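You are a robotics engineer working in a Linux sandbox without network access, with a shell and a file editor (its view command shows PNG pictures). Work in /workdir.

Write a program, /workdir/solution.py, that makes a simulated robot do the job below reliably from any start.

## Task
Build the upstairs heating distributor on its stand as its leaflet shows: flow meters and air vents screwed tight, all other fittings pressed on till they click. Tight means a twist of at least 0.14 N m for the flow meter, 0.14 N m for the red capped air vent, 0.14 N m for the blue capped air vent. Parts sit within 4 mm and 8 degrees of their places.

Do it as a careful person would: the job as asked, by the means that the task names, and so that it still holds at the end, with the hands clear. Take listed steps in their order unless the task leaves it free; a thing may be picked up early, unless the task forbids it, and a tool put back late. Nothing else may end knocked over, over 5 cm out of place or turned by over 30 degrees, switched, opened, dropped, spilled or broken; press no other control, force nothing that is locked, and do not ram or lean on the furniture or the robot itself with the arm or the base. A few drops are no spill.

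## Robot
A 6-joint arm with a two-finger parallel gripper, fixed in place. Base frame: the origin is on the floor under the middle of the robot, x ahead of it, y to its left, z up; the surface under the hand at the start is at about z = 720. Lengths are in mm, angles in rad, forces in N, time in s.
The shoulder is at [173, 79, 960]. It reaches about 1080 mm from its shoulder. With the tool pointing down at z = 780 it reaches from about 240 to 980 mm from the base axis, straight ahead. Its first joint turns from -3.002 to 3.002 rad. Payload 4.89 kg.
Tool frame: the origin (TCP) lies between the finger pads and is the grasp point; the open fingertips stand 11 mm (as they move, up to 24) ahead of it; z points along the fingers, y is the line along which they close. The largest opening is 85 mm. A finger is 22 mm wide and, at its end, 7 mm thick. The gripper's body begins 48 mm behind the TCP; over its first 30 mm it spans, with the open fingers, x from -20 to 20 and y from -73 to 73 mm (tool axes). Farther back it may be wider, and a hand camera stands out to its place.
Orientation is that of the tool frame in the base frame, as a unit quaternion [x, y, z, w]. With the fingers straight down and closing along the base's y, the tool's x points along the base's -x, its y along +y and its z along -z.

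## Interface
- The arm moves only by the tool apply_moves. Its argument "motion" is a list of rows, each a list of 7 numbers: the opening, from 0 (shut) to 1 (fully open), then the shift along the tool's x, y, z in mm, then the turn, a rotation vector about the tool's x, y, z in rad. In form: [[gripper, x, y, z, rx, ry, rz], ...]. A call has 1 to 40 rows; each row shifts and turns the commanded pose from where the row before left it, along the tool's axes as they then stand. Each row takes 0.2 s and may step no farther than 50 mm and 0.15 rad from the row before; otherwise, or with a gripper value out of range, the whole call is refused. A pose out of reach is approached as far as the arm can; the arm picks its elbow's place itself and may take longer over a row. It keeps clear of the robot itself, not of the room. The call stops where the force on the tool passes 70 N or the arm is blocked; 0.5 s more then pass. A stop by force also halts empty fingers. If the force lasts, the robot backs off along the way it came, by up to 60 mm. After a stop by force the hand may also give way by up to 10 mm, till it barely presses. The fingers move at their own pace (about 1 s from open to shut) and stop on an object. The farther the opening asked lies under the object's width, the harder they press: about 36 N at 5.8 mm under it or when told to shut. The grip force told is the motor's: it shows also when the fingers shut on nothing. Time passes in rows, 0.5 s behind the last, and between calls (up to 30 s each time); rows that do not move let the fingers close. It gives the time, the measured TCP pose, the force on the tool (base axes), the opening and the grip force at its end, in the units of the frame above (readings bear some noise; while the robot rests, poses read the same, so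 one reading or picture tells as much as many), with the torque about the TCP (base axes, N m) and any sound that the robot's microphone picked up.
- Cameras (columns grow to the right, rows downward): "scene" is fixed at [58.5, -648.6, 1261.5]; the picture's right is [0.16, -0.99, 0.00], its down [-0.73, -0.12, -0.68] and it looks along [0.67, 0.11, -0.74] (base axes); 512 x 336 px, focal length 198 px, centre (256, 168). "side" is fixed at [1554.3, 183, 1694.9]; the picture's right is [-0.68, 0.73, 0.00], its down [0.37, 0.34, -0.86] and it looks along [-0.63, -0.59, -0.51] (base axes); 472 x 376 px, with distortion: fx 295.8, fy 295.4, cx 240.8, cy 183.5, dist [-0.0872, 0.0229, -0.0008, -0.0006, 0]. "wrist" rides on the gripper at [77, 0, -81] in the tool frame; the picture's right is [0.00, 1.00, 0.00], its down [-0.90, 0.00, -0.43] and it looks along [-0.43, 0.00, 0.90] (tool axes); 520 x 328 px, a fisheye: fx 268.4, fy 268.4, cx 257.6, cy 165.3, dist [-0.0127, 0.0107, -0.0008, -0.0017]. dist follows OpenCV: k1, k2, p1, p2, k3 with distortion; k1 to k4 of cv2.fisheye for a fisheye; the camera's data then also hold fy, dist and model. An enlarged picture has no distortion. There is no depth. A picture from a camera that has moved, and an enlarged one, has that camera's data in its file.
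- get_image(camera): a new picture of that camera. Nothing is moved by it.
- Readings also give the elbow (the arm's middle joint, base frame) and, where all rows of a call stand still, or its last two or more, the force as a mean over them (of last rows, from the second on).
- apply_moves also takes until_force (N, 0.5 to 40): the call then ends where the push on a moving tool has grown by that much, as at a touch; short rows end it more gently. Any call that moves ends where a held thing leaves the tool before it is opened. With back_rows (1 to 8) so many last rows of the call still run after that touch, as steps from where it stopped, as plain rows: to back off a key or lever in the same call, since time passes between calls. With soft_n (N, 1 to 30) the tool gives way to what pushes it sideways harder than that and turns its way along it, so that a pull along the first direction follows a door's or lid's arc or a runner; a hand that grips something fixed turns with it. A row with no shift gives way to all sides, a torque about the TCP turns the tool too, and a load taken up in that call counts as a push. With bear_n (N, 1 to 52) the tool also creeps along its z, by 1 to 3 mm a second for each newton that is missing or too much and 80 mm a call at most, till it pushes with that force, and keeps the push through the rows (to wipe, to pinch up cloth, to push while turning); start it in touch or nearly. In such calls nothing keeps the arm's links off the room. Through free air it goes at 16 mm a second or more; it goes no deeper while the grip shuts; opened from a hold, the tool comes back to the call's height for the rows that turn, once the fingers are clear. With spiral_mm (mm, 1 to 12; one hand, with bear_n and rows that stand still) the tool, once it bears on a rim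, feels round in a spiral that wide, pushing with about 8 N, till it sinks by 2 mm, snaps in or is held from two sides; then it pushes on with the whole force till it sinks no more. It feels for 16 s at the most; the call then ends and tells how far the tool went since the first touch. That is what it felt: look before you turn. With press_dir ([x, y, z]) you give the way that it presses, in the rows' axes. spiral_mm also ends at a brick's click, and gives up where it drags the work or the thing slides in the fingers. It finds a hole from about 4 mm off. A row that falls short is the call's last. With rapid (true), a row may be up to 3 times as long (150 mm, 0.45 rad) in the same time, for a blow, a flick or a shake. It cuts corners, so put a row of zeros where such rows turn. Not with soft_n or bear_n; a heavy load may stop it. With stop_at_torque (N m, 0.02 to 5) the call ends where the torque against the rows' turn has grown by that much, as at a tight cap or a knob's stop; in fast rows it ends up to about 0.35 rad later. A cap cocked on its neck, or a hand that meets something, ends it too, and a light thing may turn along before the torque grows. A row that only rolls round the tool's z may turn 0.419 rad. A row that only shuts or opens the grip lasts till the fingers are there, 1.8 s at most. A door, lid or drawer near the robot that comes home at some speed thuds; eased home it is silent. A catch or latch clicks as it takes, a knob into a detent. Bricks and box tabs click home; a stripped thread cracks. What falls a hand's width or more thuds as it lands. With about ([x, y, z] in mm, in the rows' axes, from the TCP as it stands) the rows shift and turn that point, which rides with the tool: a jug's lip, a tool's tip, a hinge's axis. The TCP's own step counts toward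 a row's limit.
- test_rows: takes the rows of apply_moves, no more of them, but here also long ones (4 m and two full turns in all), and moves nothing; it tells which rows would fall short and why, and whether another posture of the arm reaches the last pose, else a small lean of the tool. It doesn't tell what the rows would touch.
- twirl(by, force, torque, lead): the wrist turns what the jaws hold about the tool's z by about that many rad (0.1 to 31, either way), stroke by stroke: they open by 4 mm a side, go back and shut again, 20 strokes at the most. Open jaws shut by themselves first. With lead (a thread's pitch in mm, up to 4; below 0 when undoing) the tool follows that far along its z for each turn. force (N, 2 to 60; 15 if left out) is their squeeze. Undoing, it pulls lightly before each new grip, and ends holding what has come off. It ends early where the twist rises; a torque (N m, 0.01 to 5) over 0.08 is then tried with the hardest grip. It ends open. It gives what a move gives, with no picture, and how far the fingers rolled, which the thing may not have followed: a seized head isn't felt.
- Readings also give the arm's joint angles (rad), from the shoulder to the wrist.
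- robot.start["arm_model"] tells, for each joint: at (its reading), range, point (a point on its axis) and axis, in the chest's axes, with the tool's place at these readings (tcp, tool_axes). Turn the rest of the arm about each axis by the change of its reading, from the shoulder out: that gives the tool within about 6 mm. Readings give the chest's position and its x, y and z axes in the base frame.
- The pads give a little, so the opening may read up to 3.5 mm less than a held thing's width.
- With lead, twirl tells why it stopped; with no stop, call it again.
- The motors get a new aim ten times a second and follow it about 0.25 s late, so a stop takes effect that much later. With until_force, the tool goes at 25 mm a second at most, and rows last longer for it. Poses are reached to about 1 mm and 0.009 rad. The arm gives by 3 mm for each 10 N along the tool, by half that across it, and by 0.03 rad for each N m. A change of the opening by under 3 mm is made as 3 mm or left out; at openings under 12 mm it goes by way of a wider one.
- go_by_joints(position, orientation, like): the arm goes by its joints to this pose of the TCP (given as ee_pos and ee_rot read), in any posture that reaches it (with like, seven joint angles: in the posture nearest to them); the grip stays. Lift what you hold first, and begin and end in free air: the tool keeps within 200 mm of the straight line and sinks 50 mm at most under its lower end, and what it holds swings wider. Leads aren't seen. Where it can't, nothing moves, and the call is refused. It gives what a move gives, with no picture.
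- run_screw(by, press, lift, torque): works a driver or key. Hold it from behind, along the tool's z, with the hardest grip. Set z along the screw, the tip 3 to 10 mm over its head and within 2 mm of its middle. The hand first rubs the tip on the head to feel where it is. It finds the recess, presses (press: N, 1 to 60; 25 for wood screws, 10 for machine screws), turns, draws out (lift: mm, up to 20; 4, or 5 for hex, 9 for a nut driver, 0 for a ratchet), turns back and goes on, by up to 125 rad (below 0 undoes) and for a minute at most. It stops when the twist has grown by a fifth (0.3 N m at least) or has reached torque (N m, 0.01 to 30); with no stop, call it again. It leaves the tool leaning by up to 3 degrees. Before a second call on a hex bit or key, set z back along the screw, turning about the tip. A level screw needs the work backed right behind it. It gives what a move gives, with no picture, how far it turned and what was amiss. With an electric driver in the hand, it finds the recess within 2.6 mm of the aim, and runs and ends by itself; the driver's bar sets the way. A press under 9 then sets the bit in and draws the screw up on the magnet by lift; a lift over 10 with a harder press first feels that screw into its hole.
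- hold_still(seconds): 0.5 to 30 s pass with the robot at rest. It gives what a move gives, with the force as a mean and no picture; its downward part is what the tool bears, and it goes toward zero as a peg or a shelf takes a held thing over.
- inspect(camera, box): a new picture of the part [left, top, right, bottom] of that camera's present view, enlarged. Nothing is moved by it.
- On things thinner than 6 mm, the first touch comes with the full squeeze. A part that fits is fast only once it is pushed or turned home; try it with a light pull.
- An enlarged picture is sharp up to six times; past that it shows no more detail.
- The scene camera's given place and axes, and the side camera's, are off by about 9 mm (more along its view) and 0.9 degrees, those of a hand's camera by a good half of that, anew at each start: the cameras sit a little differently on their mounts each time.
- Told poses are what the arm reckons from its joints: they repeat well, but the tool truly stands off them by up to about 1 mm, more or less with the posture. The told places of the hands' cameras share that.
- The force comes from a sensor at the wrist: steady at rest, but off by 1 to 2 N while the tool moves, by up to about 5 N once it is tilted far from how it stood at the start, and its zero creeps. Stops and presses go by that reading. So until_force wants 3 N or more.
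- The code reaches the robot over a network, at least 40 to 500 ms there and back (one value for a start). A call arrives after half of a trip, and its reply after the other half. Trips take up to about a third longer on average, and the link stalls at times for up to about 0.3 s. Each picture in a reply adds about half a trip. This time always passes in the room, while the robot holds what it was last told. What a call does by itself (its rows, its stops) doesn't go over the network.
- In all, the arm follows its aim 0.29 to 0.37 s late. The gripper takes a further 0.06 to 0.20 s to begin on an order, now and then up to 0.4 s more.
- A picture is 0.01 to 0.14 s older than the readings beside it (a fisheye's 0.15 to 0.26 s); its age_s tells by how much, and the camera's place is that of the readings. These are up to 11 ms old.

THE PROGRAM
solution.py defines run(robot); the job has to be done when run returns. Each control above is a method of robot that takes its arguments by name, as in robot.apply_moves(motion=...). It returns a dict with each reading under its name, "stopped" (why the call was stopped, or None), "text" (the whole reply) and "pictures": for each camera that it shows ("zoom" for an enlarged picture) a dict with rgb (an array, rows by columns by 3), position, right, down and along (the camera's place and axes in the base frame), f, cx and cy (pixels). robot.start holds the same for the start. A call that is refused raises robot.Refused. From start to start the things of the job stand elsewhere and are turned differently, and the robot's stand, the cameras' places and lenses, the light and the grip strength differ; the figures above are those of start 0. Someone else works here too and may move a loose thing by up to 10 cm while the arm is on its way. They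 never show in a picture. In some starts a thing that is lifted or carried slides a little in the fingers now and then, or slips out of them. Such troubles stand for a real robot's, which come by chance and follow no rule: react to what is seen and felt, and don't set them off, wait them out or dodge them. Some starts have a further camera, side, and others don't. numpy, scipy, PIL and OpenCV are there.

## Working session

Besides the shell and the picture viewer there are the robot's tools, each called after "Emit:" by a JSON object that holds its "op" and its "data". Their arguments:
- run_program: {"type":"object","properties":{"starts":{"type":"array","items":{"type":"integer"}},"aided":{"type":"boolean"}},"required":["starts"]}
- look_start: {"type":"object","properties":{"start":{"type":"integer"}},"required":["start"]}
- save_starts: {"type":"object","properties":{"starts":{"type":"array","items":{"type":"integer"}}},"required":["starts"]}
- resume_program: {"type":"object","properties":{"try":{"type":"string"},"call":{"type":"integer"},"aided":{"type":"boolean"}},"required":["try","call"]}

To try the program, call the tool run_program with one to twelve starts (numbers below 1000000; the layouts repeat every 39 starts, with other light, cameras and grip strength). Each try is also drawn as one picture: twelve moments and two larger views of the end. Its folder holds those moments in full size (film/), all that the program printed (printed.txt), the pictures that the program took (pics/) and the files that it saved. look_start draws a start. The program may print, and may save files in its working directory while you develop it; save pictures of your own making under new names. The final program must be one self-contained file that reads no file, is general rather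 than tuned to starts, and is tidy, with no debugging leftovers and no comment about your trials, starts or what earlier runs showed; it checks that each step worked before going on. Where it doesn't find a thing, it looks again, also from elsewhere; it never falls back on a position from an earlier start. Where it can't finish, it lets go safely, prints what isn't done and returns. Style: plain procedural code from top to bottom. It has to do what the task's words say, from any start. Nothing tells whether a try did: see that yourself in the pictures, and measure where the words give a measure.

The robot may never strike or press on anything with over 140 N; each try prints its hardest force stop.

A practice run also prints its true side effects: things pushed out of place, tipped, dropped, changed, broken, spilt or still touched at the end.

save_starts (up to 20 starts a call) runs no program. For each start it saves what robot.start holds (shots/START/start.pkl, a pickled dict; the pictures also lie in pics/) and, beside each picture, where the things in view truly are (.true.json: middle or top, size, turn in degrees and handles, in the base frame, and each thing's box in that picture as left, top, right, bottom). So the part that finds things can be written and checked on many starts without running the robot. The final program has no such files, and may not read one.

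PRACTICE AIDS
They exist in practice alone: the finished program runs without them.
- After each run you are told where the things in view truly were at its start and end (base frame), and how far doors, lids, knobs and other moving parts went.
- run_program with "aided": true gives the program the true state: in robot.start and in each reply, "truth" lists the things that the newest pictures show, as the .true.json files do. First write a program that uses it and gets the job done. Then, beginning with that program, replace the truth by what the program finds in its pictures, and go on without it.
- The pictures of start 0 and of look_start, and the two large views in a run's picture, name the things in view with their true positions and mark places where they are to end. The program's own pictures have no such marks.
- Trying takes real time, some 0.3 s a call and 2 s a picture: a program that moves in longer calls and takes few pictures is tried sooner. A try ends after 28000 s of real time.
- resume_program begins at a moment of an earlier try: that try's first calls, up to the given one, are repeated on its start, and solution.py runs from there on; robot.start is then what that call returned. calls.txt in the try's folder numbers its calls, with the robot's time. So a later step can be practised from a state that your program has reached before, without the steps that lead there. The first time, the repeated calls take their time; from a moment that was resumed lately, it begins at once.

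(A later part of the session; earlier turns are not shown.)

```bash
cd /workdir && cat src/a_model.py src/b_space.py
```

```text
"""Builds the upstairs heating distributor on its stand, in the order of its leaflet.

The wrist camera surveys the table, finds the stand, the bars and the fittings and maps what stands in the way.
A fitting that lies on its side is first stood up on a free spot. It is then taken from above and pressed on
till it clicks, or screwed on till it is tight. Lengths are in mm; poses are 4 x 4 matrices in the base frame.
"""
import time
from itertools import combinations, product
from types import SimpleNamespace

import cv2
import numpy as np
from scipy.optimize import least_squares
from scipy.spatial.transform import Rotation

S = SimpleNamespace()       # the robot, its last readings and all that is known about the table
TOP = 720.                  # height of the table
UP = np.array([0., 0., 1.])
DEG = np.pi / 180
inv = np.linalg.inv
norm = np.linalg.norm


# ---------------------------------------------------------------------------------------------- poses and shapes

def frame(x=0., y=0., z=0., yaw=0., pitch=0., roll=0.):
    """A pose, or an array of poses if the arguments are arrays."""
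    x, y, z, yaw, pitch, roll = np.broadcast_arrays(x, y, z, yaw, pitch, roll)
    turns = Rotation.from_euler('ZYX', np.stack([yaw, pitch, roll], -1).reshape(-1, 3))
    pose = np.zeros(x.shape + (4, 4))
    pose[..., :3, :3] = turns.as_matrix().reshape(x.shape + (3, 3))
    pose[..., :, 3] = np.stack([x, y, z, np.ones(x.shape)], -1)
    return pose


def placed(pose, points):
    """Points given in a pose's own axes, brought into the axes that the pose is given in."""
    return np.asarray(points, float) @ np.swapaxes(pose[..., :3, :3], -1, -2) + pose[..., None, :3, 3]


def unit(vector):
    return vector / norm(vector, axis=-1, keepdims=True)


def ramp(value, low, high):
    return np.clip((value - low) / (high - low), 0, 1)


def turn_between(a, b):
    return Rotation.from_matrix(a[:3, :3].T @ b[:3, :3]).as_rotvec()


# A shape is a list of convex solids, each one given as its corners and its paint.
GREEN, RED, BLUE, BRASS, WHITE, GREY, BLACK, ANY = range(8)


def block(xs, ys, zs, paint):
    return np.array(list(product(xs, ys, zs)), float), paint


def drum(radius, zs, paint, x=0.):
    rim = np.arange(24) * 15 * DEG
    return np.array([(x + radius * np.cos(a), radius * np.sin(a), z) for z in zs for a in rim]), paint


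def stand_shape():
    shape = [block((-180, 180), (-80, 80), (0, 12), BRASS),
             block((-35, 35), (4.75, 19.25), (12, 12.3), RED), block((-35, 35), (-78.25, -63.75), (12, 12.3), BLUE),
             block((-177, -133), (-66, -52), (12, 12.3), WHITE)]
    for side in (-1, 1):
        shape += [block((103 * side, 129 * side), (-75, 75), (12, 15), ANY),
                  block((105 * side, 125 * side), (-67.5, -22.5), (15, 57), ANY),
                  block((105 * side, 125 * side), (22.5, 67.5), (15, 89), ANY)]
    return shape


def bar_shape(paint, stud):
    """A bar. Its first eight solids are the rings and studs of its ports."""
    shape = [drum(13, (32, 34), paint, x) for x in PORTS] + [drum(stud, (34, 46), BRASS, x) for x in PORTS]
    shape += [block((-125, 125), (-16, 16), (0, 32), ANY), block((139, 174), (-16, 16), (0, 32), BRASS),
              block((-242, -139), (-16, 16), (0, 32), BRASS)]
    shape += [block((126 * side, 139 * side), (-18, 18), (-3, 36), BRASS) for side in (-1, 1)]
    return shape + [drum(6, (32, 46), BRASS, x) for x in (VENT_X, DIAL_X, HANDLE_X)]


def vent_shape(paint):
    return [drum(13, (0, 13.5), BRASS), drum(15, (13.5, 31), BRASS), drum(15, (31, 39), paint),
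            drum(14.5, (39, 43), BRASS), drum(7.5, (43, 50), paint)]


def dial_shape(paint):
    return [drum(12, (0, 14), ANY), drum(18.75, (14, 27.5), paint), drum(17, (27.5, 28), WHITE)]


def handle_shape(paint):
    wing = ((11, 3), (27, 8.4), (27, 22.2), (22, 24), (11, 16))
    wings = [(np.array([(x, y * side, z) for x in (-4.5, 4.5) for y, z in wing]), paint) for side in (-1, 1)]
    return wings + [block((-9.5, 9.5), (-11, 11), (0, 16), paint)]


# The stand's x runs from the valve ends to the vents, its y from the return bar to the flow bar. A bar's origin
# is under the middle of its tube. A fitting's origin is the middle of its foot, and its z is up once it is on;
# a dial's x runs along its needle.
PORTS, VENT_X, DIAL_X, HANDLE_X = (-75, -25, 25, 75), 157, -156, -210
STAND = stand_shape()
SHAPES = {
    'flow bar': bar_shape(RED, 6.2),
    'return bar': bar_shape(BLUE, 7.5),
    'clip': [block((-10, 10), (-27.5, 27.5), (17, 23), BLACK), block((-10, 10), (-27.5, -23), (0, 17), BLACK),
             block((-10, 10), (23, 27.5), (0, 17), BLACK)],
    'red vent': vent_shape(RED),
    'blue vent': vent_shape(BLUE),
    'meter': [drum(12.5, (0, 13.5), BRASS), drum(13, (13.5, 30), RED), drum(7, (30, 58), ANY)],
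    'actuator': [drum(19.5, (0, 13.5), GREY), drum(20, (13.5, 47), WHITE), drum(18, (47, 49), WHITE),
                 drum(6.5, (49, 51.5), BLUE)],
    'red handle': handle_shape(RED),
    'blue handle': handle_shape(BLUE),
    'red dial': dial_shape(RED),
    'blue dial': dial_shape(BLUE),
}
CORNERS = {kind: np.vstack([corners for corners, _ in shape]) for kind, shape in SHAPES.items()}
MIDDLE = {kind: (corners.min(0) + corners.max(0)) / 2 for kind, corners in CORNERS.items()}

# The leaflet's steps. Each seat is: what goes there, on which bar (or on the stand), and its pose there.
STEPS = [
    [('flow bar', None, frame(0, 45, 62)), ('return bar', None, frame(0, -45, 29.5))],
    [('clip', bar, frame(x, 0, 16.5)) for bar in ('return bar', 'flow bar') for x in (-114.3, 114.3)],
    [('blue vent', 'return bar', frame(VENT_X, 0, 34)), ('red vent', 'flow bar', frame(VENT_X, 0, 34))]
    + [('meter', 'flow bar', frame(x, 0, 34)) for x in PORTS],
    [('actuator', 'return bar', frame(x, 0, 34)) for x in PORTS],
    [('blue handle', 'return bar', frame(HANDLE_X, 0, 34, np.pi / 2)),
     ('red handle', 'flow bar', frame(HANDLE_X, 0, 34, np.pi / 2)),
     ('blue dial', 'return bar', frame(DIAL_X, 0, 34, 131 * DEG)),
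     ('red dial', 'flow bar', frame(DIAL_X, 0, 34, 131 * DEG))],
]
SEATS = [seat for step in STEPS for seat in step]


def family(kind):
    return kind.split()[-1]


def resting(kind, x, y, yaw, pitch, level=TOP):
    """The pose of a part that rests on a level with its middle over x, y, pitched about its own y."""
    pose = frame(yaw=yaw, pitch=pitch)
    pose[..., :3, 3] -= placed(pose, [MIDDLE[kind]])[..., 0, :]
    pose[..., 0, 3] += x
    pose[..., 1, 3] += y
    pose[..., 2, 3] += level - placed(pose, CORNERS[kind])[..., 2].min(-1)
    return pose


def middle(part):
    return placed(part.pose, [MIDDLE[part.kind]])[0]


def distance_out(points):
    """How far each point is from the arm's first axis."""
    return norm((points - SHOULDER)[..., :2], axis=-1)


def level_under(points):
    """The height of the table, or of the stand's board, under each point."""
    return TOP + 12 * (abs(placed(inv(S.stand), points)[..., :2]) < (180, 80)).all(-1)


def loose_parts():
    return [part for part in S.parts if not part.fitted and part.pose is not None]


def seat_pose(seat):
    """Where a seat is, by the measured pose of its bar once that lies on the stand."""
    _, carrier, pose = seat
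    for bar, (_, _, on_stand) in zip(S.parts, STEPS[0]):
        if bar.kind == carrier:
            return (bar.pose if bar.fitted else S.stand @ on_stand) @ pose
    return S.stand @ pose


def is_filled(seat):
    return any(part.fitted and norm((part.pose - seat_pose(seat))[:3, 3]) < 10 for part in S.parts)


def solids_of(shape, pose):
    return [(placed(pose, corners), paint) for corners, paint in shape]


def top_of(solid):
    return solid[0][:, 2].max()


def known_solids(*but):
    """The stand and the parts whose places are known, but for some, in the base frame."""
    solids = solids_of(STAND, S.stand)
    for part in S.parts:
        if part.pose is not None and not any(part is other for other in (S.held, *but)):
            solids += solids_of(SHAPES[part.kind], part.pose)
    return solids


def planned_solids(seats):
    return [solid for seat in seats for solid in solids_of(SHAPES[seat[0]], seat_pose(seat))]


def finger_reach(width):
    """How far the fingertips stand ahead of the TCP at an opening."""
    return np.sqrt(57.5 ** 2 - (width / 2 - 5.5) ** 2) - 33


def hand_shape(width):
    """What the wrist camera sees of the hand, in the tool's axes."""
    tip, pad = finger_reach(width), width / 2
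    shape = [block((-21, 21), (-38, 38), (-62, -48), ANY), drum(39, (-100, -60), ANY)]
    for side in (-1, 1):
        shape += [block((-11.5, 11.5), (side * pad, side * (pad + 9)), (tip - 38, tip), ANY),
                  block((-14, 14), (side * pad, side * (pad + 33)), (tip - 60, tip - 36), ANY),
                  (np.array([(x, side * y, z) for x in (-21, 21) for y, z in
                             ((pad, tip - 38), (pad + 15, tip - 40), (35, -64), (8, -64))]), ANY)]
    return shape


# ------------------------------------------------------------------------------------------- arm and free space

SHOULDER = np.array([60., 0., 960.])
UPPER_ARM, FOREARM, WRIST_ASIDE, WRIST_AHEAD, HAND = 425, 392, 134, 100, 242
DOWN = frame(pitch=np.pi)
LENS = frame(77, 0, -81.5, np.pi / 2, 0, -25.476 * DEG)     # the wrist camera in the tool's axes
CELL = 2.5
HEADINGS = (-1.83, 1.3)                                     # beyond these the arm meets the robot's own mast
LEVELS = np.r_[0:300:4, 300:420:10]
LEVEL_AT = np.searchsorted(LEVELS, np.arange(420), 'right') - 1


def posture_of(tool):
    """The arm's heading, the reach and rise of the forearm's end, and the wrist's pitch, tilt and roll."""
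    x, y, z = np.moveaxis(tool[..., :3, 3] - HAND * tool[..., :3, 2] - SHOULDER, -1, 0)
    reach = np.sqrt(np.maximum(x ** 2 + y ** 2 - WRIST_ASIDE ** 2, 1))
    heading = np.arctan2(y, x) - np.arctan2(WRIST_ASIDE, reach)
    turn = inv(frame(yaw=heading)) @ tool
    pitch, tilt = np.arctan2(-turn[..., 0, 2], -turn[..., 2, 2]), np.arcsin(turn[..., 1, 2].clip(-1, 1))
    roll = np.arctan2(turn[..., 1, 0], turn[..., 1, 1])
    return np.stack([heading, reach - WRIST_AHEAD * np.cos(pitch), z + WRIST_AHEAD * np.sin(pitch), pitch, tilt, roll], -1)


def tool_at(posture):
    heading, reach, rise, pitch, tilt, roll = np.moveaxis(posture, -1, 0)
    return (frame(*SHOULDER, heading) @ frame(reach, WRIST_ASIDE, rise, 0, pitch) @ frame(WRIST_AHEAD, roll=tilt)
            @ DOWN @ frame(z=HAND, yaw=roll))


def span_of(posture):
    return np.hypot(posture[..., 1], posture[..., 2])


def within_reach(posture):
    """Whether the arm can take a posture without meeting its own column, which is wider low down."""
    clear = posture[..., 1] > np.interp(posture[..., 2], (-120, 0, 150, 250), (400, 250, 250, 150))
    return (clear & (span_of(posture) < 813) & (abs(posture[..., 3:5]) < 68 * DEG).all(-1)
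            & (posture[..., 0] == posture[..., 0].clip(*HEADINGS)) & (abs(posture[..., 5]) < 2.95))


def arm_balls(posture):
    """Balls that cover the links from the upper arm to the wrist: their middles and radii."""
    heading, reach, rise = np.moveaxis(posture[..., :3], -1, 0)
    span = span_of(posture).clip(100, UPPER_ARM + FOREARM)
    slope = np.arctan2(rise, reach) + np.arccos((span ** 2 + UPPER_ARM ** 2 - FOREARM ** 2) / (2 * span * UPPER_ARM))
    elbow = UPPER_ARM * np.stack([np.cos(slope), 0 * slope, np.sin(slope)], -1)[..., None, :]
    wrist = np.stack([reach, 0 * reach, rise], -1)[..., None, :]
    aside, share = np.array([0, 1., 0]), np.linspace(0, 1, 13)[:, None]
    middles = [elbow * (.4 + .6 * share) + 138 * aside, elbow * share[11:] + 138 * aside, elbow + 70 * aside,
               elbow + 1.07 * (wrist - elbow) * share + 7 * aside, wrist + 170 * share[3::3] * aside]
    radii = np.repeat([58, 90, 70, 66, 50], [13, 2, 1, 13, 4])
    return placed(frame(*SHOULDER, heading), np.concatenate(middles, -2)), radii


def hand_balls(width):
    """Balls that cover the hand at an opening, in the tool's axes. The first eight are the fingertips' corners."""
    tip, pad = finger_reach(width), width / 2
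    finger = [(10.5, pad + y, tip - .5, 0) for y in (.5, 6.5)]
    finger += [(x, pad + 4, tip - z, 4) for x in (2.5, 7) for z in (4, 12, 20, 28)]
    finger += [(5, pad + 7, tip - 37, 9), (6, pad + 24, tip - 49, 10.5), (12, pad + 4, tip - 48, 9), (11, 12, -58, 10),
               (11, 30, -58, 10), (4, 49 + width / 12, -58, 16), (4, 46 + width / 12, -78, 16)]
    body = [(27 * np.cos(a), 27 * np.sin(a), -72, 13) for a in np.arange(8) * np.pi / 4]
    body += [(0, 0, -z, 42) for z in (102, 135, 170)] + [(0, 0, -205, 48), (0, 0, -HAND, 52), (0, 0, -280, 48)]
    body += [(85, 0, -88, 26), (55, 0, -97, 20), (-42, 0, -67, 15), (-42, 0, -93, 15)]
    return np.array([(x * i, y * j, z, r) for x, y, z, r in finger for i in (-1, 1) for j in (-1, 1)] + body)


def load_points(kind):
    """Points round a part, in its own axes."""
    low, high = CORNERS[kind].min(0), CORNERS[kind].max(0)
    return np.array(list(product(*[np.linspace(a, b, int((b - a) / 18) + 2) for a, b in zip(low, high)])))


def lay_grid():
    """Lays the maps' grid over the table, round the stand."""
    S.map_pose = S.stand @ frame(-650, -450)
    x, y = np.meshgrid(np.arange(0, 1400, CELL), np.arange(0, 950, CELL))
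    S.grid = placed(S.map_pose, np.dstack([x, y, 0 * x]))
    S.clutter, S.heights = np.zeros(x.shape, np.float32), None


def on_map(points):
    return (points[..., :2] - S.map_pose[:2, 3]) @ S.map_pose[:2, :2] / CELL


def cells_of(points):
    """Row and column of the maps under each point."""
    cells = np.rint(on_map(points)).astype(int)
    return cells[..., 1].clip(0, S.grid.shape[0] - 1), cells[..., 0].clip(0, S.grid.shape[1] - 1)


def fill(image, points, value):
    hull = cv2.convexHull(np.round(np.clip(points, -9000, 9000) * 16).astype(np.int32))
    cv2.fillConvexPoly(image, hull, value, cv2.LINE_8, 4)


def height_map(solids):
    heights = np.zeros_like(S.clutter)
    for corners, _ in sorted(solids, key=top_of):
        fill(heights, on_map(corners), corners[:, 2].max() - TOP)
    return heights


def gap_to(mask):
    """Each cell's distance from a mask."""
    return CELL * cv2.distanceTransform((~mask).astype(np.uint8), cv2.DIST_L2, 5).clip(0, 400)


def map_room(*but, planned=()):
    """Works out, level by level, how far each point over the table is from all that stands on it, but some parts."""
    heights = np.maximum(S.clutter, height_map([*known_solids(*but), *planned]))
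    if np.array_equal(heights, S.heights):
        return
    S.heights, S.room = heights, np.zeros((len(LEVELS),) + heights.shape, np.uint8)
    aside, top = np.full(heights.shape, 999, np.float32), np.zeros_like(heights)
    for index, level in enumerate(LEVELS):
        beside = gap_to(heights > level)
        below = np.sqrt(aside ** 2 + (level - top).clip(0) ** 2)
        aside, top = np.where(beside <= below, beside, aside), np.where(beside <= below, level + np.float32(2), top)
        S.room[index] = np.minimum(2 * np.minimum(beside, below), 255)


def room_at(points):
    height = points[..., 2] - TOP
    room = S.room[(LEVEL_AT[height.clip(0, 419).astype(int)],) + cells_of(points)] / 2
    return np.maximum(room, height - S.heights.max())


def off_table(tools, width):
    """Whether the hand stays off the table at each pose; the fingertips may come closest."""
    hand = hand_balls(width)
    heights = placed(tools, hand[:, :3])[..., 2] - TOP - hand[:, 3]
    return (heights.min(-1) > 2.5) & (heights[..., 40:].min(-1) > 6)


def clearance(tools, width, load=None):
    """How far the arm, the hand and a load stay from all else at each pose; -99 where the arm can't be."""
    posture, hand = posture_of(tools), hand_balls(width)
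    links, radii = arm_balls(posture)
    middles = placed(tools, hand[:, :3])
    own_column = distance_out(middles) - hand[:, 3] - 230
    gaps = [room_at(links) - radii, links[..., 2] - TOP - radii - 10, own_column,
            room_at(middles) - hand[:, 3], (middles[..., 2] - TOP - hand[:, 3])[..., 40:]]
    if load is not None:
        gaps.append(room_at(placed(tools, load)))
    return np.where(within_reach(posture) & off_table(tools, width), np.concatenate(gaps, -1).min(-1), -99)


def shunned(tools):
    """For each pose, how many setbacks there were at about that place with the tool turned about like that."""
    return sum((norm((tools - pose)[:, :2, 3], axis=1) < 30) & (norm((tools - pose)[:, :3, :3], axis=(1, 2)) < .45)
               for pose in S.setbacks)


def in_steps(postures, shift, turn):
    """Tool poses along a chain of postures, in steps no longer than the given shift and turn."""
    poses = []
    for a, b in zip(postures, postures[1:]):
        probe = tool_at(np.linspace(a, b, 13))
        shifts = norm(np.diff(probe[:, :3, 3], axis=0), axis=1)
        turns = Rotation.from_matrix((inv(probe[:-1]) @ probe[1:])[:, :3, :3]).magnitude()
        count = int(12 * max(shifts.max() / shift, turns.max() / turn)) + 1
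        poses.append(tool_at(np.linspace(a, b, count + 1)[1:]))
    return np.concatenate(poses)


def route(start, goal, width, load):
    """The lowest chain of postures from one pose to another that keeps well clear of everything, or None."""
    ends = posture_of(np.array([start, goal]))
    best, chosen = -np.inf, None
    for lift in (None, 0, 30, 60, 100, 150, 210, 280, 360):
        chain = ends
        if lift is not None:
            raised = ends.copy()
            raised[:, 2] = min(ends[:, 2].max() + lift, 520)
            raised[:, 1] = np.minimum(raised[:, 1], np.sqrt(808 ** 2 - raised[:, 2] ** 2))
            chain = np.array([ends[0], *raised, ends[1]])
        poses = np.concatenate([[start], in_steps(chain, 12, .07)])
        gaps = clearance(poses, width, load)
        lowest = placed(poses, hand_balls(width)[:8, :3] if load is None else load)[..., 2].min(-1) - TOP
        gaps = np.minimum(gaps, lowest - 12)
        away = [norm(poses[:, :3, 3] - poses[end, :3, 3], axis=1) for end in (0, -1)]
        wanted = np.minimum(18, np.minimum(gaps[0] + away[0] / 5, gaps[-1] + away[1] / 5) - 3)
        if (gaps - wanted).min() > best and (gaps > np.minimum(wanted, 3)).all():
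            best, chosen = (gaps - wanted).min(), chain
        if best >= 0:
            break
    return chosen
```

```bash
cd /workdir && cat src/c_vision.py
```

```text
# -------------------------------------------------------------------------------------------------------- vision

EDGE = 5


def new_view(picture):
    """A picture with its camera, its paints and the hand's pose and opening at the time."""
    told = np.eye(4)
    told[:3, :3] = Rotation.from_matrix(np.c_[picture['right'], picture['down'], picture['along']]).as_matrix()
    told[:3, 3] = picture['position']
    lens = np.array([[picture['f'], 0, picture['cx'] - .5], [0, picture['f'], picture['cy'] - .5], [0, 0, 1]])
    rgb = np.ascontiguousarray(picture['rgb'], np.uint8)
    paints = paints_of(rgb, picture['f'] / max(told[2, 3] - TOP, 100))
    return SimpleNamespace(rgb=rgb, told=told, lens=lens, paints=paints, tool=S.tool, width=S.width)


def paints_of(rgb, scale):
    """How much each pixel looks like each paint, from 0 to 100, judged against the green of the table near it."""
    smooth = cv2.GaussianBlur(rgb.astype(np.float32), (0, 0), .8)
    r, g, b = np.log(smooth + 6).transpose(2, 0, 1)
    green, warm = 2 * g - r - b, r - b
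    glare = ramp(smooth[..., 0], 225, 240) * ramp(r - g, -.01, .01)
    greenish = (green > .14) & (green < .55) & (g > 3.7) & (glare < .5)
    if S.tint is None:      # the table is the coolest of all that is greenish
        S.tint = [.25, np.quantile(np.append(warm[greenish], .15), .3), 5]
    table = greenish & (abs(warm - S.tint[1]) < .12)
    if table.mean() > .08:
        S.tint = [np.median(value[table]) for value in (green, warm, g)]
    window = (int(80 * scale),) * 2
    level = (cv2.blur(g * table, window) + .02 * S.tint[2]) / (cv2.blur(table.astype(np.float32), window) + .02)
    red = ramp(-green, .05, .22) * ramp(r - g, .06, .14)
    green, light = green / S.tint[0], g - level
    bright = np.maximum(ramp(light, .25, .4), glare)
    faded = S.tint[1] * (1 - bright)        # a colour cast fades where the picture is bright
    warm = warm - warm.clip(np.minimum(faded, S.tint[1]), np.maximum(faded, S.tint[1]))
    plain = (1 - ramp(abs(warm), .13, .26)) * (1 - red)
    neutral = plain * (1 - ramp(green - .15 * ramp(-light, .1, .4), .35, .7))
    dark = (1 - ramp(light, -1.05, -.7)) * (1 - ramp(abs(warm), .25, .45))
    paints = np.zeros(g.shape + (8,), np.float32)
    paints[..., GREEN] = (plain - neutral) * (1 - dark) * (1 - bright)
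    paints[..., RED] = red
    paints[..., BLUE] = ramp(-warm, .16, .36)
    paints[..., BRASS] = np.maximum(ramp(warm, .13, .26), glare * ramp(warm, -.04, .04)) * (1 - red)
    paints[..., WHITE] = np.maximum(neutral * (.6 * ramp(light, -.7, -.3) + .4 * ramp(light, 0, .2)), plain * bright)
    paints[..., GREY] = neutral * ramp(light, -1.2, -.8) * (1 - .6 * ramp(light, 0, .2))
    paints[..., BLACK] = np.maximum(neutral * (1 - .45 * ramp(light, -.35, -.1) - .55 * ramp(light, -.08, .1)), dark)
    paints[..., ANY] = .5 - .5 * paints[..., GREEN]
    return (100 * paints).astype(np.int8)


def camera(view):
    return view.told @ S.mount_fix


def pixels(view, points):
    seen = placed(inv(camera(view)), points) @ view.lens.T
    return seen[..., :2] / np.maximum(seen[..., 2:], 1)


def rays(view, uv):
    return unit(np.c_[uv, np.ones(len(uv))] @ inv(view.lens).T @ camera(view)[:3, :3].T)


def outline(view, solids, grow=0):
    """Which pixels of a view the solids cover."""
    mask = np.zeros(view.rgb.shape[:2], np.uint8)
    for corners, _ in solids:
        fill(mask, pixels(view, corners), 1)
    return cv2.dilate(mask, np.ones((2 * grow + 1, 2 * grow + 1), np.uint8)) > 0


def hand_outline(view):
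    return outline(view, solids_of(hand_shape(view.width), view.tool), int(view.lens[0, 0] / 90))


def sample(view, image, points):
    """An image's values at the pixels where a view sees the points (rows by columns by 3); 0 outside."""
    uv = pixels(view, points).astype(np.float32)
    return cv2.remap(image.astype(np.float32), uv[..., 0], uv[..., 1], cv2.INTER_LINEAR)


def edges_of(rgb, scale):
    """How much of an edge lies between each pixel and its neighbour below, and its neighbour to the right."""
    blur = max(.6, scale / 3)
    smooth = cv2.GaussianBlur(np.log(rgb + np.float32(25)), (0, 0), blur)
    down, right = (norm(np.diff(smooth, axis=axis, append=smooth.take([-1], axis)), axis=2) for axis in (0, 1))
    slope = np.hypot(down, right) + 1e-6
    strength = slope / (slope + .2 / (blur + .6)) - .2
    return strength * down / slope, strength * right / slope


def off_ground(view):
    """Which pixels of a view look past the table's edge, or at something large that stands on it."""
    plane = (view.lens @ (inv(camera(view)) @ S.map_pose)[:3])[:, [0, 1, 3]] * (CELL, CELL, 1)
    return cv2.warpPerspective(S.ground.astype(np.uint8), plane, view.rgb.shape[1::-1]) == 0


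def evidence(view, shape, pose, others, margin):
    """The part of a view around a shape: its edges, and each pixel's gain if a paint covers what is expected there."""
    corners = placed(pose, np.vstack([corners for corners, _ in shape]))
    eye = camera(view)[:3, 3]
    scale = view.lens[0, 0] / norm(corners.mean(0) - eye)
    uv = pixels(view, corners)
    size = np.array(view.rgb.shape[1::-1])
    low = np.clip(uv.min(0) - margin * scale, 0, size - 2).astype(int)
    high = np.clip(uv.max(0) + margin * scale, low + 2, size).astype(int)
    window = np.s_[low[1]:high[1], low[0]:high[0]]
    ground, floor = np.full(view.rgb.shape[:2], GREEN, np.uint8), corners[:, 2].min() + 13
    for solid, paint in sorted(others, key=top_of):
        if solid[:, 2].max() < floor:
            fill(ground, pixels(view, solid), paint)
    ground = ground[window][..., None]
    paints = view.paints[window].astype(np.int16)
    expected = np.take_along_axis(paints, ground, 2)
    gain = np.zeros(paints.shape[:2] + (9,), np.int16)
    gain[..., :ANY] = paints[..., :ANY] - expected - (100 - expected - paints[..., :ANY]).clip(0) // 4
    gain[..., ANY] = ((50 - 1.5 * expected) * (ground == GREEN))[..., 0]
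    if others:
        unknown = off_ground(view)[window] & (ground[..., 0] == GREEN)
        gain[unknown, WHITE:], paints[unknown] = 0, 0
    shown = ~(hand_outline(view) | outline(view, [solid for solid in others if top_of(solid) > floor], 1))[window]
    own = sorted({paint for _, paint in shape} - {ANY, GREY})
    return SimpleNamespace(gain=(gain * shown[..., None]).ravel(), cells=np.arange(0, gain.size, 9).reshape(shown.shape),
                           edges=[edge * shown for edge in edges_of(view.rgb[window], scale)], shown=shown,
                           alike=(paints * (np.arange(8) != ground))[..., own].max(-1),
                           eye=eye, lens=view.lens @ inv(camera(view))[:3], low=low, scale=scale)


def drawing(patch, shape, pose):
    """The paints that a shape would show in a patch of a view; 8 where it doesn't reach."""
    image = np.full(patch.cells.shape, 8, np.uint8)
    lens, eye = patch.lens @ pose, (patch.eye - pose[:3, 3]) @ pose[:3, 2]
    for corners, paint in sorted(shape, key=lambda solid: -abs(solid[0][0, 2] + solid[0][-1, 2] - 2 * eye)):
        seen = corners @ lens[:, :3].T + lens[:, 3]
        fill(image, seen[:, :2] / seen[:, 2:] - patch.low, paint)
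    return image


def score(patches, shape, pose):
    """How well a shape's paints and edges match the patches, in square millimetres."""
    total = 0
    for patch in patches:
        image = drawing(patch, shape, pose)
        down, right = patch.edges
        edges = down[:-1][image[1:] != image[:-1]].sum() + right[:, :-1][image[:, 1:] != image[:, :-1]].sum()
        total += patch.gain.take(patch.cells + image).sum() / 100 / patch.scale ** 2 + EDGE * edges / patch.scale
    return total


def quality(patches, shape, pose):
    """How well a shape explains the views: inside its outline and round it, where its paints must end; up to 1 each."""
    inside, around, area = [np.zeros(1)], [np.zeros(1)], 0
    for patch in patches:
        image = drawing(patch, shape, pose)
        gap = cv2.distanceTransform((image == 8).astype(np.uint8), cv2.DIST_L2, 3) / patch.scale
        inside.append(patch.gain.take(patch.cells + image)[(image < ANY) & patch.shown])
        around.append(100 - patch.alike[(gap > 2) & (gap < 6) & patch.shown])
        area += (image < ANY).sum()
    inside, around = np.concatenate(inside), np.concatenate(around)
    return inside.sum() / max(len(inside), area / 2) / 100, around.mean() / 100


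def fit(patches, shape, pose, step, finest, free=(0, 1, 5), axes=np.eye(3)):
    """Shifts (0, 1, 2) and turns (3, 4, 5) a shape along and about the axes till it matches the patches best."""
    corners = np.vstack([corners for corners, _ in shape])
    centre, lever = (corners.min(0) + corners.max(0)) / 2, np.ptp(corners, axis=0).max() / 3
    best = score(patches, shape, pose)
    for _ in range(60):
        moved = False
        for way, sign in product(free, (1, -1)):
            trial = pose.copy()
            if way < 3:
                trial[:3, 3] += sign * step * axes[:, way]
            else:
                trial[:3, :3] = Rotation.from_rotvec(sign * step / lever * axes[:, way - 3]).as_matrix() @ pose[:3, :3]
                trial[:3, 3] += (pose - trial)[:3, :3] @ centre
            value = score(patches, shape, trial)
            if value > best:
                best, pose, moved = value, trial, True
        if not moved:
            step /= 2
            if step < finest:
                break
    return pose, best


def crossing(a, b, uv_a, uv_b):
    """Where the rays through matching pixels of two views come closest, and by how much they miss each other."""
    eye_a, eye_b, ray_a, ray_b = camera(a)[:3, 3], camera(b)[:3, 3], rays(a, uv_a), rays(b, uv_b)
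    across = np.cross(ray_a, ray_b)
    square = (across ** 2).sum(1) + 1e-9
    along = (np.cross(eye_b - eye_a, ray_b) * across).sum(1) / square
    return eye_a + ray_a * along[:, None], across @ (eye_b - eye_a) / np.sqrt(square)


def calibrate(views):
    """Finds how the camera truly sits on the wrist: rays to the same feature must meet, on the table if it lies there."""
    sift = cv2.SIFT_create(900, contrastThreshold=.012, enable_precise_upscale=True)
    features = [sift.detectAndCompute(cv2.cvtColor(view.rgb, cv2.COLOR_RGB2GRAY), (~hand_outline(view)).astype(np.uint8))
                for view in views]
    pairs = []
    for (a, (spots_a, looks_a)), (b, (spots_b, looks_b)) in combinations(zip(views, features), 2):
        if min(len(spots_a), len(spots_b)) < 20 or not 60 < norm((a.told - b.told)[:3, 3]) < 420:
            continue
        matches = [m for m, n in cv2.BFMatcher().knnMatch(looks_a, looks_b, k=2) if m.distance < .7 * n.distance]
        if len(matches) >= 12:
            uv_a = np.array([spots_a[m.queryIdx].pt for m in matches])
            uv_b = np.array([spots_b[m.trainIdx].pt for m in matches])
            points, miss = crossing(a, b, uv_a, uv_b)
            good = (abs(miss) < 25) & (points[:, 2] > TOP - 70) & (points[:, 2] < TOP + 280)
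            pairs.append((a, b, uv_a[good], uv_b[good]))

    if not pairs:
        return np.inf

    def misses(fix, levelling):
        S.mount_fix = frame(*fix)
        points, miss = map(np.concatenate, zip(*[crossing(*pair) for pair in pairs]))
        height = points[:, 2] - TOP
        return np.r_[miss, levelling * np.where(height < 6, height, height - 12.2).clip(-5, 5)]

    fix = np.zeros(6)
    for width, levelling in ((3, 0), (1, 0), (.4, .15)):
        fix = least_squares(misses, fix, loss='cauchy', f_scale=width, x_scale=[1, 1, 1, .003, .003, .003],
                            args=(levelling,), ftol=1e-5).x
    return np.median(abs(np.split(misses(fix, 0), 2)[0]))


def blobs(mask):
    """Middle, direction, length and width of each patch of a map."""
    count, labels = cv2.connectedComponents(mask.astype(np.uint8))
    found = []
    for label in range(1, count):
        points = np.argwhere(labels == label)[:, ::-1] * CELL
        if len(points) > 8:
            spread, axes = np.linalg.eigh(np.cov(points.T))
            found.append((points.mean(0), axes[:, 1], *np.sqrt(12 * spread[::-1].clip(0))))
    return found


def plane_under(view):
    """A grid of points under a view, at the height of the stand's board."""
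    x, y = np.meshgrid(*camera(view)[:2, 3, None] + np.arange(-750, 750, CELL))
    return np.dstack([x, y, np.full(x.shape, TOP + 12)])


def spot_stand(view):
    """The stand's rough pose from its red and its blue label, or None."""
    plane = plane_under(view)
    labels = []
    for paint in (RED, BLUE):
        mask = cv2.morphologyEx((sample(view, view.paints[..., paint], plane) > 25).astype(np.uint8),
                                cv2.MORPH_CLOSE, np.ones((7, 7), np.uint8))
        labels.append([(centre + plane[0, 0, :2], way) for centre, way, length, width in blobs(mask)
                       if 45 < length < 100 and width < 32])
    best, stand = .35, None
    for (red, red_way), (blue, blue_way) in product(*labels):
        across = unit(red - blue)
        if abs(norm(red - blue) - 83) < 12 and abs(across @ red_way) + abs(across @ blue_way) < .4:
            pose = frame(*(red - 12 * across), TOP, np.arctan2(-across[0], across[1]))
            patches = [evidence(view, STAND, pose, [], 30)]
            pose = fit(patches, STAND, pose, 4, 1)[0]
            if quality(patches, STAND, pose)[0] > best:
                best, stand = quality(patches, STAND, pose)[0], pose
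    return stand


def fit_bar(kind, pose, views, free):
    """A bar's pose by the rings and studs of its ports, and how well they match."""
    ports = SHAPES[kind][:8]
    patches = [evidence(view, ports, pose, [], 16) for view in views]
    pose = fit(patches, ports, pose, 2, .05, free, pose[:3, :3])[0]
    return pose, quality(patches, ports, pose)[0]


def spot_bar(kind, views):
    """A loose bar's pose from its row of four rings, which lie 50 mm apart at their true height, or None."""
    shape, paint = SHAPES[kind], RED if kind == 'flow bar' else BLUE
    guesses = []
    for view, height in product(views, (46, 70, 95, 120)):
        mask = cv2.morphologyEx((sample(view, view.paints[..., paint], S.grid + height * UP) > 40).astype(np.uint8),
                                cv2.MORPH_CLOSE, np.ones((5, 5), np.uint8))
        rings = np.array([centre for centre, _, length, _ in blobs(mask) if 14 < length < 42]).reshape(-1, 2)
        for a, b in combinations(rings, 2):
            if abs(norm(a - b) - 150) < 7 and all(norm(rings - (a + (b - a) * k / 3), axis=1).min() < 8 for k in (1, 2)):
                guesses += [S.map_pose @ frame(*(a + b) / 2, height - 34, np.arctan2(*way[::-1])) for way in (a - b, b - a)]
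    views = best_views(views, np.median([pose[:3, 3] for pose in guesses], 0) + 34 * UP, 4) if guesses else []
    if not views:
        return None
    patches = [evidence(view, shape, frame(*guesses[0][:3, 3]), [], 260) for view in views]
    guesses = sorted(guesses, key=lambda guess: -score(patches, shape, guess))[:4]
    pose = max((fit(patches, shape, guess, 4, 1, (0, 1, 2, 4, 5), guess[:3, :3]) for guess in guesses), key=lambda found: found[1])[0]
    level = frame(*pose[:3, 3], np.arctan2(pose[1, 0], pose[0, 0]))
    pose, match = max(fit_bar(kind, level, views, (0, 1, 2, 5)), fit_bar(kind, pose, views, range(6)),
                      key=lambda found: found[1] + .1 * (found[0][2, 2] > .9999))
    return pose if match > .17 else None


def best_views(views, point, count):
    """The views that show a point most closely and steeply, clear of the hand and of the picture's edges."""
    ranked = []
    for view in views:
        ray = camera(view)[:3, 3] - point
        uv = pixels(view, point + 35 * np.array([[0, 0, 0], [1, 0, 0], [-1, 0, 0], [0, 1, 0], [0, -1, 0]])).astype(int)
        if (uv >= 0).all() and (uv < view.rgb.shape[1::-1]).all() and not hand_outline(view)[uv[:, 1], uv[:, 0]].any():
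            line = point + np.linspace(.2, .8, 25)[:, None] * ray
            if (line[:, 2] - TOP > S.clutter[cells_of(line)]).all():
                ranked.append((unit(ray)[2] ** 3 * np.sqrt(view.lens[0, 0] / norm(ray)), len(ranked), view))
    return [view for _, _, view in sorted(ranked, reverse=True)[:count]]


def stereo_points(a, b):
    """The surface points that two neighbouring views agree on."""
    eye_a, eye_b = camera(a), camera(b)
    baseline, right = norm((eye_b - eye_a)[:3, 3]), unit((eye_b - eye_a)[:3, 3])
    down = unit(np.cross((eye_a + eye_b)[:3, 2], right))
    axes = np.c_[right, down, np.cross(right, down)]
    lens = np.array([[330, 0, 540], [0, 330, 330], [0, 0, 1.]])
    images = [cv2.warpPerspective(view.rgb * ~hand_outline(view)[..., None],
                                  lens @ axes.T @ eye[:3, :3] @ inv(view.lens), (880, 660))
              for view, eye in ((a, eye_a), (b, eye_b))]
    matcher = cv2.StereoSGBM_create(0, 16 * int(baseline / 9.6 + 1), 5, P1=600, P2=3200, disp12MaxDiff=1, preFilterCap=31,
                                    uniquenessRatio=12, speckleWindowSize=200, speckleRange=2,
                                    mode=cv2.STEREO_SGBM_MODE_SGBM_3WAY)
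    shift = matcher.compute(*images) / 16
    v, u = np.nonzero((shift > 20) & (cv2.erode(images[0].max(2), np.ones((7, 7), np.uint8)) > 0))
    return eye_a[:3, 3] + (np.c_[u, v, np.ones(len(u))] @ inv(lens).T * (330 * baseline / shift[v, u])[:, None]) @ axes.T


def bare_table(view, points):
    """For each point (rows by columns by 3), whether the view sees the table's green through it."""
    return sample(view, cv2.erode(((view.paints[..., GREEN] > 75) & ~hand_outline(view)).astype(np.uint8),
                                  np.ones((2, 2), np.uint8)), points) > .99


def map_clutter(views):
    """Maps the height of all that stands on the table, and where the table is bare."""
    heights = [np.zeros(S.grid.shape[:2], np.float32)] * 2
    for a, b in zip(views, views[1:]):
        if 50 < norm((a.told - b.told)[:3, 3]) < 190 and norm(turn_between(a.told, b.told)) < .7:
            points = stereo_points(a, b)
            points = points[(points[:, 2] > TOP + 6) & (points[:, 2] < TOP + 330)]
            points = np.resize(points, (len(points) // 100 + 1, 100, 3))
            points = points[sum(bare_table(view, points) for view in views) == 0]
            heights.append(np.zeros_like(heights[0]))
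            np.maximum.at(heights[-1], cells_of(points), points[:, 2] - TOP)
    near = [cv2.dilate(height, np.ones((3, 3), np.uint8)) for height in heights]
    agreed = [height * (sum((abs(other - height) < 6 + height / 15) & (other > 0) for other in near) >= 2) for height in heights]
    S.clutter = cv2.morphologyEx(np.max(agreed, 0), cv2.MORPH_CLOSE, np.ones((3, 3), np.uint8))
    tall = cv2.morphologyEx(S.clutter * (S.clutter > 70), cv2.MORPH_CLOSE, np.ones((13, 13), np.uint8))
    S.bare = sum(bare_table(view, S.grid) for view in views) >= 1
    S.bare = cv2.morphologyEx(S.bare.astype(np.uint8), cv2.MORPH_CLOSE, np.ones((3, 3), np.uint8)) > 0
    patches = cv2.connectedComponents(cv2.erode(S.bare.astype(np.uint8), np.ones((5, 5), np.uint8)))[1]
    table = np.zeros(S.bare.shape, np.uint8)
    fill(table, np.argwhere((patches > 0) & (np.bincount(patches.ravel())[patches] > 1500))[:, ::-1], 1)
    S.table = table > 0
    S.bare &= S.table
    S.ground = S.table & (cv2.morphologyEx(S.bare.astype(np.uint8), cv2.MORPH_CLOSE, np.ones((33, 33), np.uint8)) > 0)
    S.clutter = np.max([S.clutter, tall, np.float32(25) * (S.table & ~S.bare)], 0)
    S.clutter[(gap_to(height_map(solids_of(STAND, S.stand)) > 0) < 10) & (S.clutter < 110)] = 0
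    S.clutter[distance_out(S.grid) < 215] = 0


def seeds(views, paint):
    """Points over the table where the views show a lump of a paint, with bare table near it and nothing known on it."""
    total, weight, green = np.zeros((3,) + S.grid.shape[:2], np.float32)
    plane = np.dstack([S.grid[..., :2], level_under(S.grid) + 20])
    solids = known_solids()[1:]
    for view in views:
        shown = ~hand_outline(view) & ~outline(view, solids)
        trust = sample(view, shown, plane) * unit(camera(view)[:3, 3] - plane)[..., 2] ** 16
        total += trust * sample(view, view.paints[..., paint], plane)
        green += trust * sample(view, np.maximum(view.paints[..., GREEN], view.paints[..., BRASS]), plane)
        weight += trust
    lumps = cv2.GaussianBlur(total / (weight + 1e-4), (0, 0), 6 / CELL)
    peaks = (lumps > 20) & (lumps == cv2.dilate(lumps, np.ones((11, 11), np.uint8))) & (S.clutter < 70)
    peaks &= (cv2.blur(green, (33, 33)) > 25 * cv2.blur(weight, (33, 33))) & (gap_to(S.table) < 15)
    peaks &= norm(plane - S.stand[:3, 3], axis=-1) < 680
    return plane[peaks]


def anchor_of(kind):
    """The middle of the paint by which a kind is spotted, in its own axes."""
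    paint = next(paint for paint, kinds in SEED_PAINTS.items() if kind in kinds)
    return np.mean([corners.mean(0) for corners, own in SHAPES[kind] if own == paint], 0)


def match_part(kind, seed, views, others, likely=None):
    """The resting pose of a kind that fits the views best near a seed. A likely pitch wins a close contest."""
    shape, pitches = SHAPES[kind], PITCHES[family(kind)]
    likely = pitches[0] if likely is None else likely
    level = level_under([seed])[0]
    patches = [evidence(view, shape, resting(kind, *seed[:2], 0, 0, level), others, 40) for view in views]
    fits = []
    for pitch in pitches:
        spins = 1 if pitch % np.pi == 0 and family(kind) not in ('clip', 'handle') else 16
        guesses = resting(kind, 0, 0, np.arange(spins) * np.pi / 8, pitch, level)
        guesses[:, :2, 3] += seed[:2] - placed(guesses, [anchor_of(kind)])[:, 0, :2]
        usual = abs(pitch - likely) < .1
        for guess in sorted(guesses, key=lambda guess: -score(patches, shape, guess))[:4 if usual else 2]:
            pose, value = fit(patches, shape, guess, 3, .7)
            fits.append((value * (1 if usual else .9), len(fits), pose))
    pose, value = fit(patches, shape, max(fits)[2], .7, .12)
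    (inside, around), value = quality(patches, shape, pose), value / len(views)
    remote = ramp(norm((pose - S.stand)[:3, 3]), 450, 650)
    trust = (min(value / 1300, 1) + inside + 4 * around - 2 - remote) * (inside > .2) * (around > .7)
    return SimpleNamespace(kind=kind, pose=pose, score=value, trust=trust, views=len(views), quality=(inside, around))


def match_on_seat(part, seat, views):
    """The pose that fits the views best for a fitting that stands on or over a seat, and how well it fits."""
    shape = SHAPES[part.kind]
    patches = [evidence(view, shape, seat, known_solids(part), 20) for view in views]
    pose = fit(patches, shape, seat @ frame(z=3), 2, .2, (0, 1, 2))[0]
    return pose, quality(patches, shape, pose)[0] * (norm((pose - seat)[:2, 3]) < 6)


PITCHES = {'clip': (0, np.pi / 2, np.pi), 'vent': (np.pi / 2, 0), 'meter': (np.pi / 2, 0, 102 * DEG), 'actuator': (np.pi / 2, 0),
           'handle': (np.pi / 2, 0, np.pi), 'dial': (0, np.pi / 2, np.pi, 64 * DEG)}
SEED_PAINTS = {RED: ('meter', 'red vent', 'red handle'), BLUE: ('blue vent', 'blue handle'), BLACK: ('clip',),
               WHITE: ('actuator', 'red dial', 'blue dial')}


def along_needle(kind, pose, views):
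    """A part's pose; that of an upright dial is turned so that its x runs along its red needle."""
    if family(kind) != 'dial' or pose[2, 2] < .9:
        return pose
    turns, radii = np.meshgrid(np.arange(360) * DEG, np.arange(4, 12))
    face = placed(pose, np.dstack([radii * np.cos(turns), radii * np.sin(turns), np.full(radii.shape, 28)]))
    red = sum(sample(view, (view.rgb[..., 0] + 9.) / (view.rgb[..., 1] + 9.), face) for view in views).sum(0)
    return pose @ frame(yaw=np.convolve(np.tile(red, 3), np.hanning(15), 'same')[360:720].argmax() * DEG)


def spot_fittings(views, wary):
    """Gives poses to the missing fittings that the views show. Wary, it asks more where a close look has found none."""
    missing = [part for part in S.parts if part.pose is None]
    others, found = known_solids(), []
    for paint, kinds in SEED_PAINTS.items():
        kinds = [kind for kind in kinds if any(part.kind == kind for part in missing)]
        for seed in seeds(views, paint) if kinds else []:
            near = best_views(views, seed, 3)
            found += [match_part(kind, seed, near, others) for kind in kinds if near]
    distinct, beside_tall = [], gap_to(S.clutter > 150) < 15
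    for match in sorted(found, key=lambda match: -match.score):
        doubt = .3 * sum(norm(middle(match) - place) < 25 for place in S.refuted)
        if (match.trust > 2.5 + wary * doubt and not beside_tall[cells_of(middle(match))]
                and all(norm(middle(match) - middle(other)) > 22 for other in distinct)):
            match.trust -= doubt + .4 * (match.views == 1)
            distinct.append(match)
    for match in sorted(distinct, key=lambda match: -match.trust):
        for part in missing:
            if part.kind == match.kind and part.pose is None:
                part.pose = match.pose
                break
    return [middle(match) for match in distinct if not any(part.pose is match.pose for part in missing)]
```

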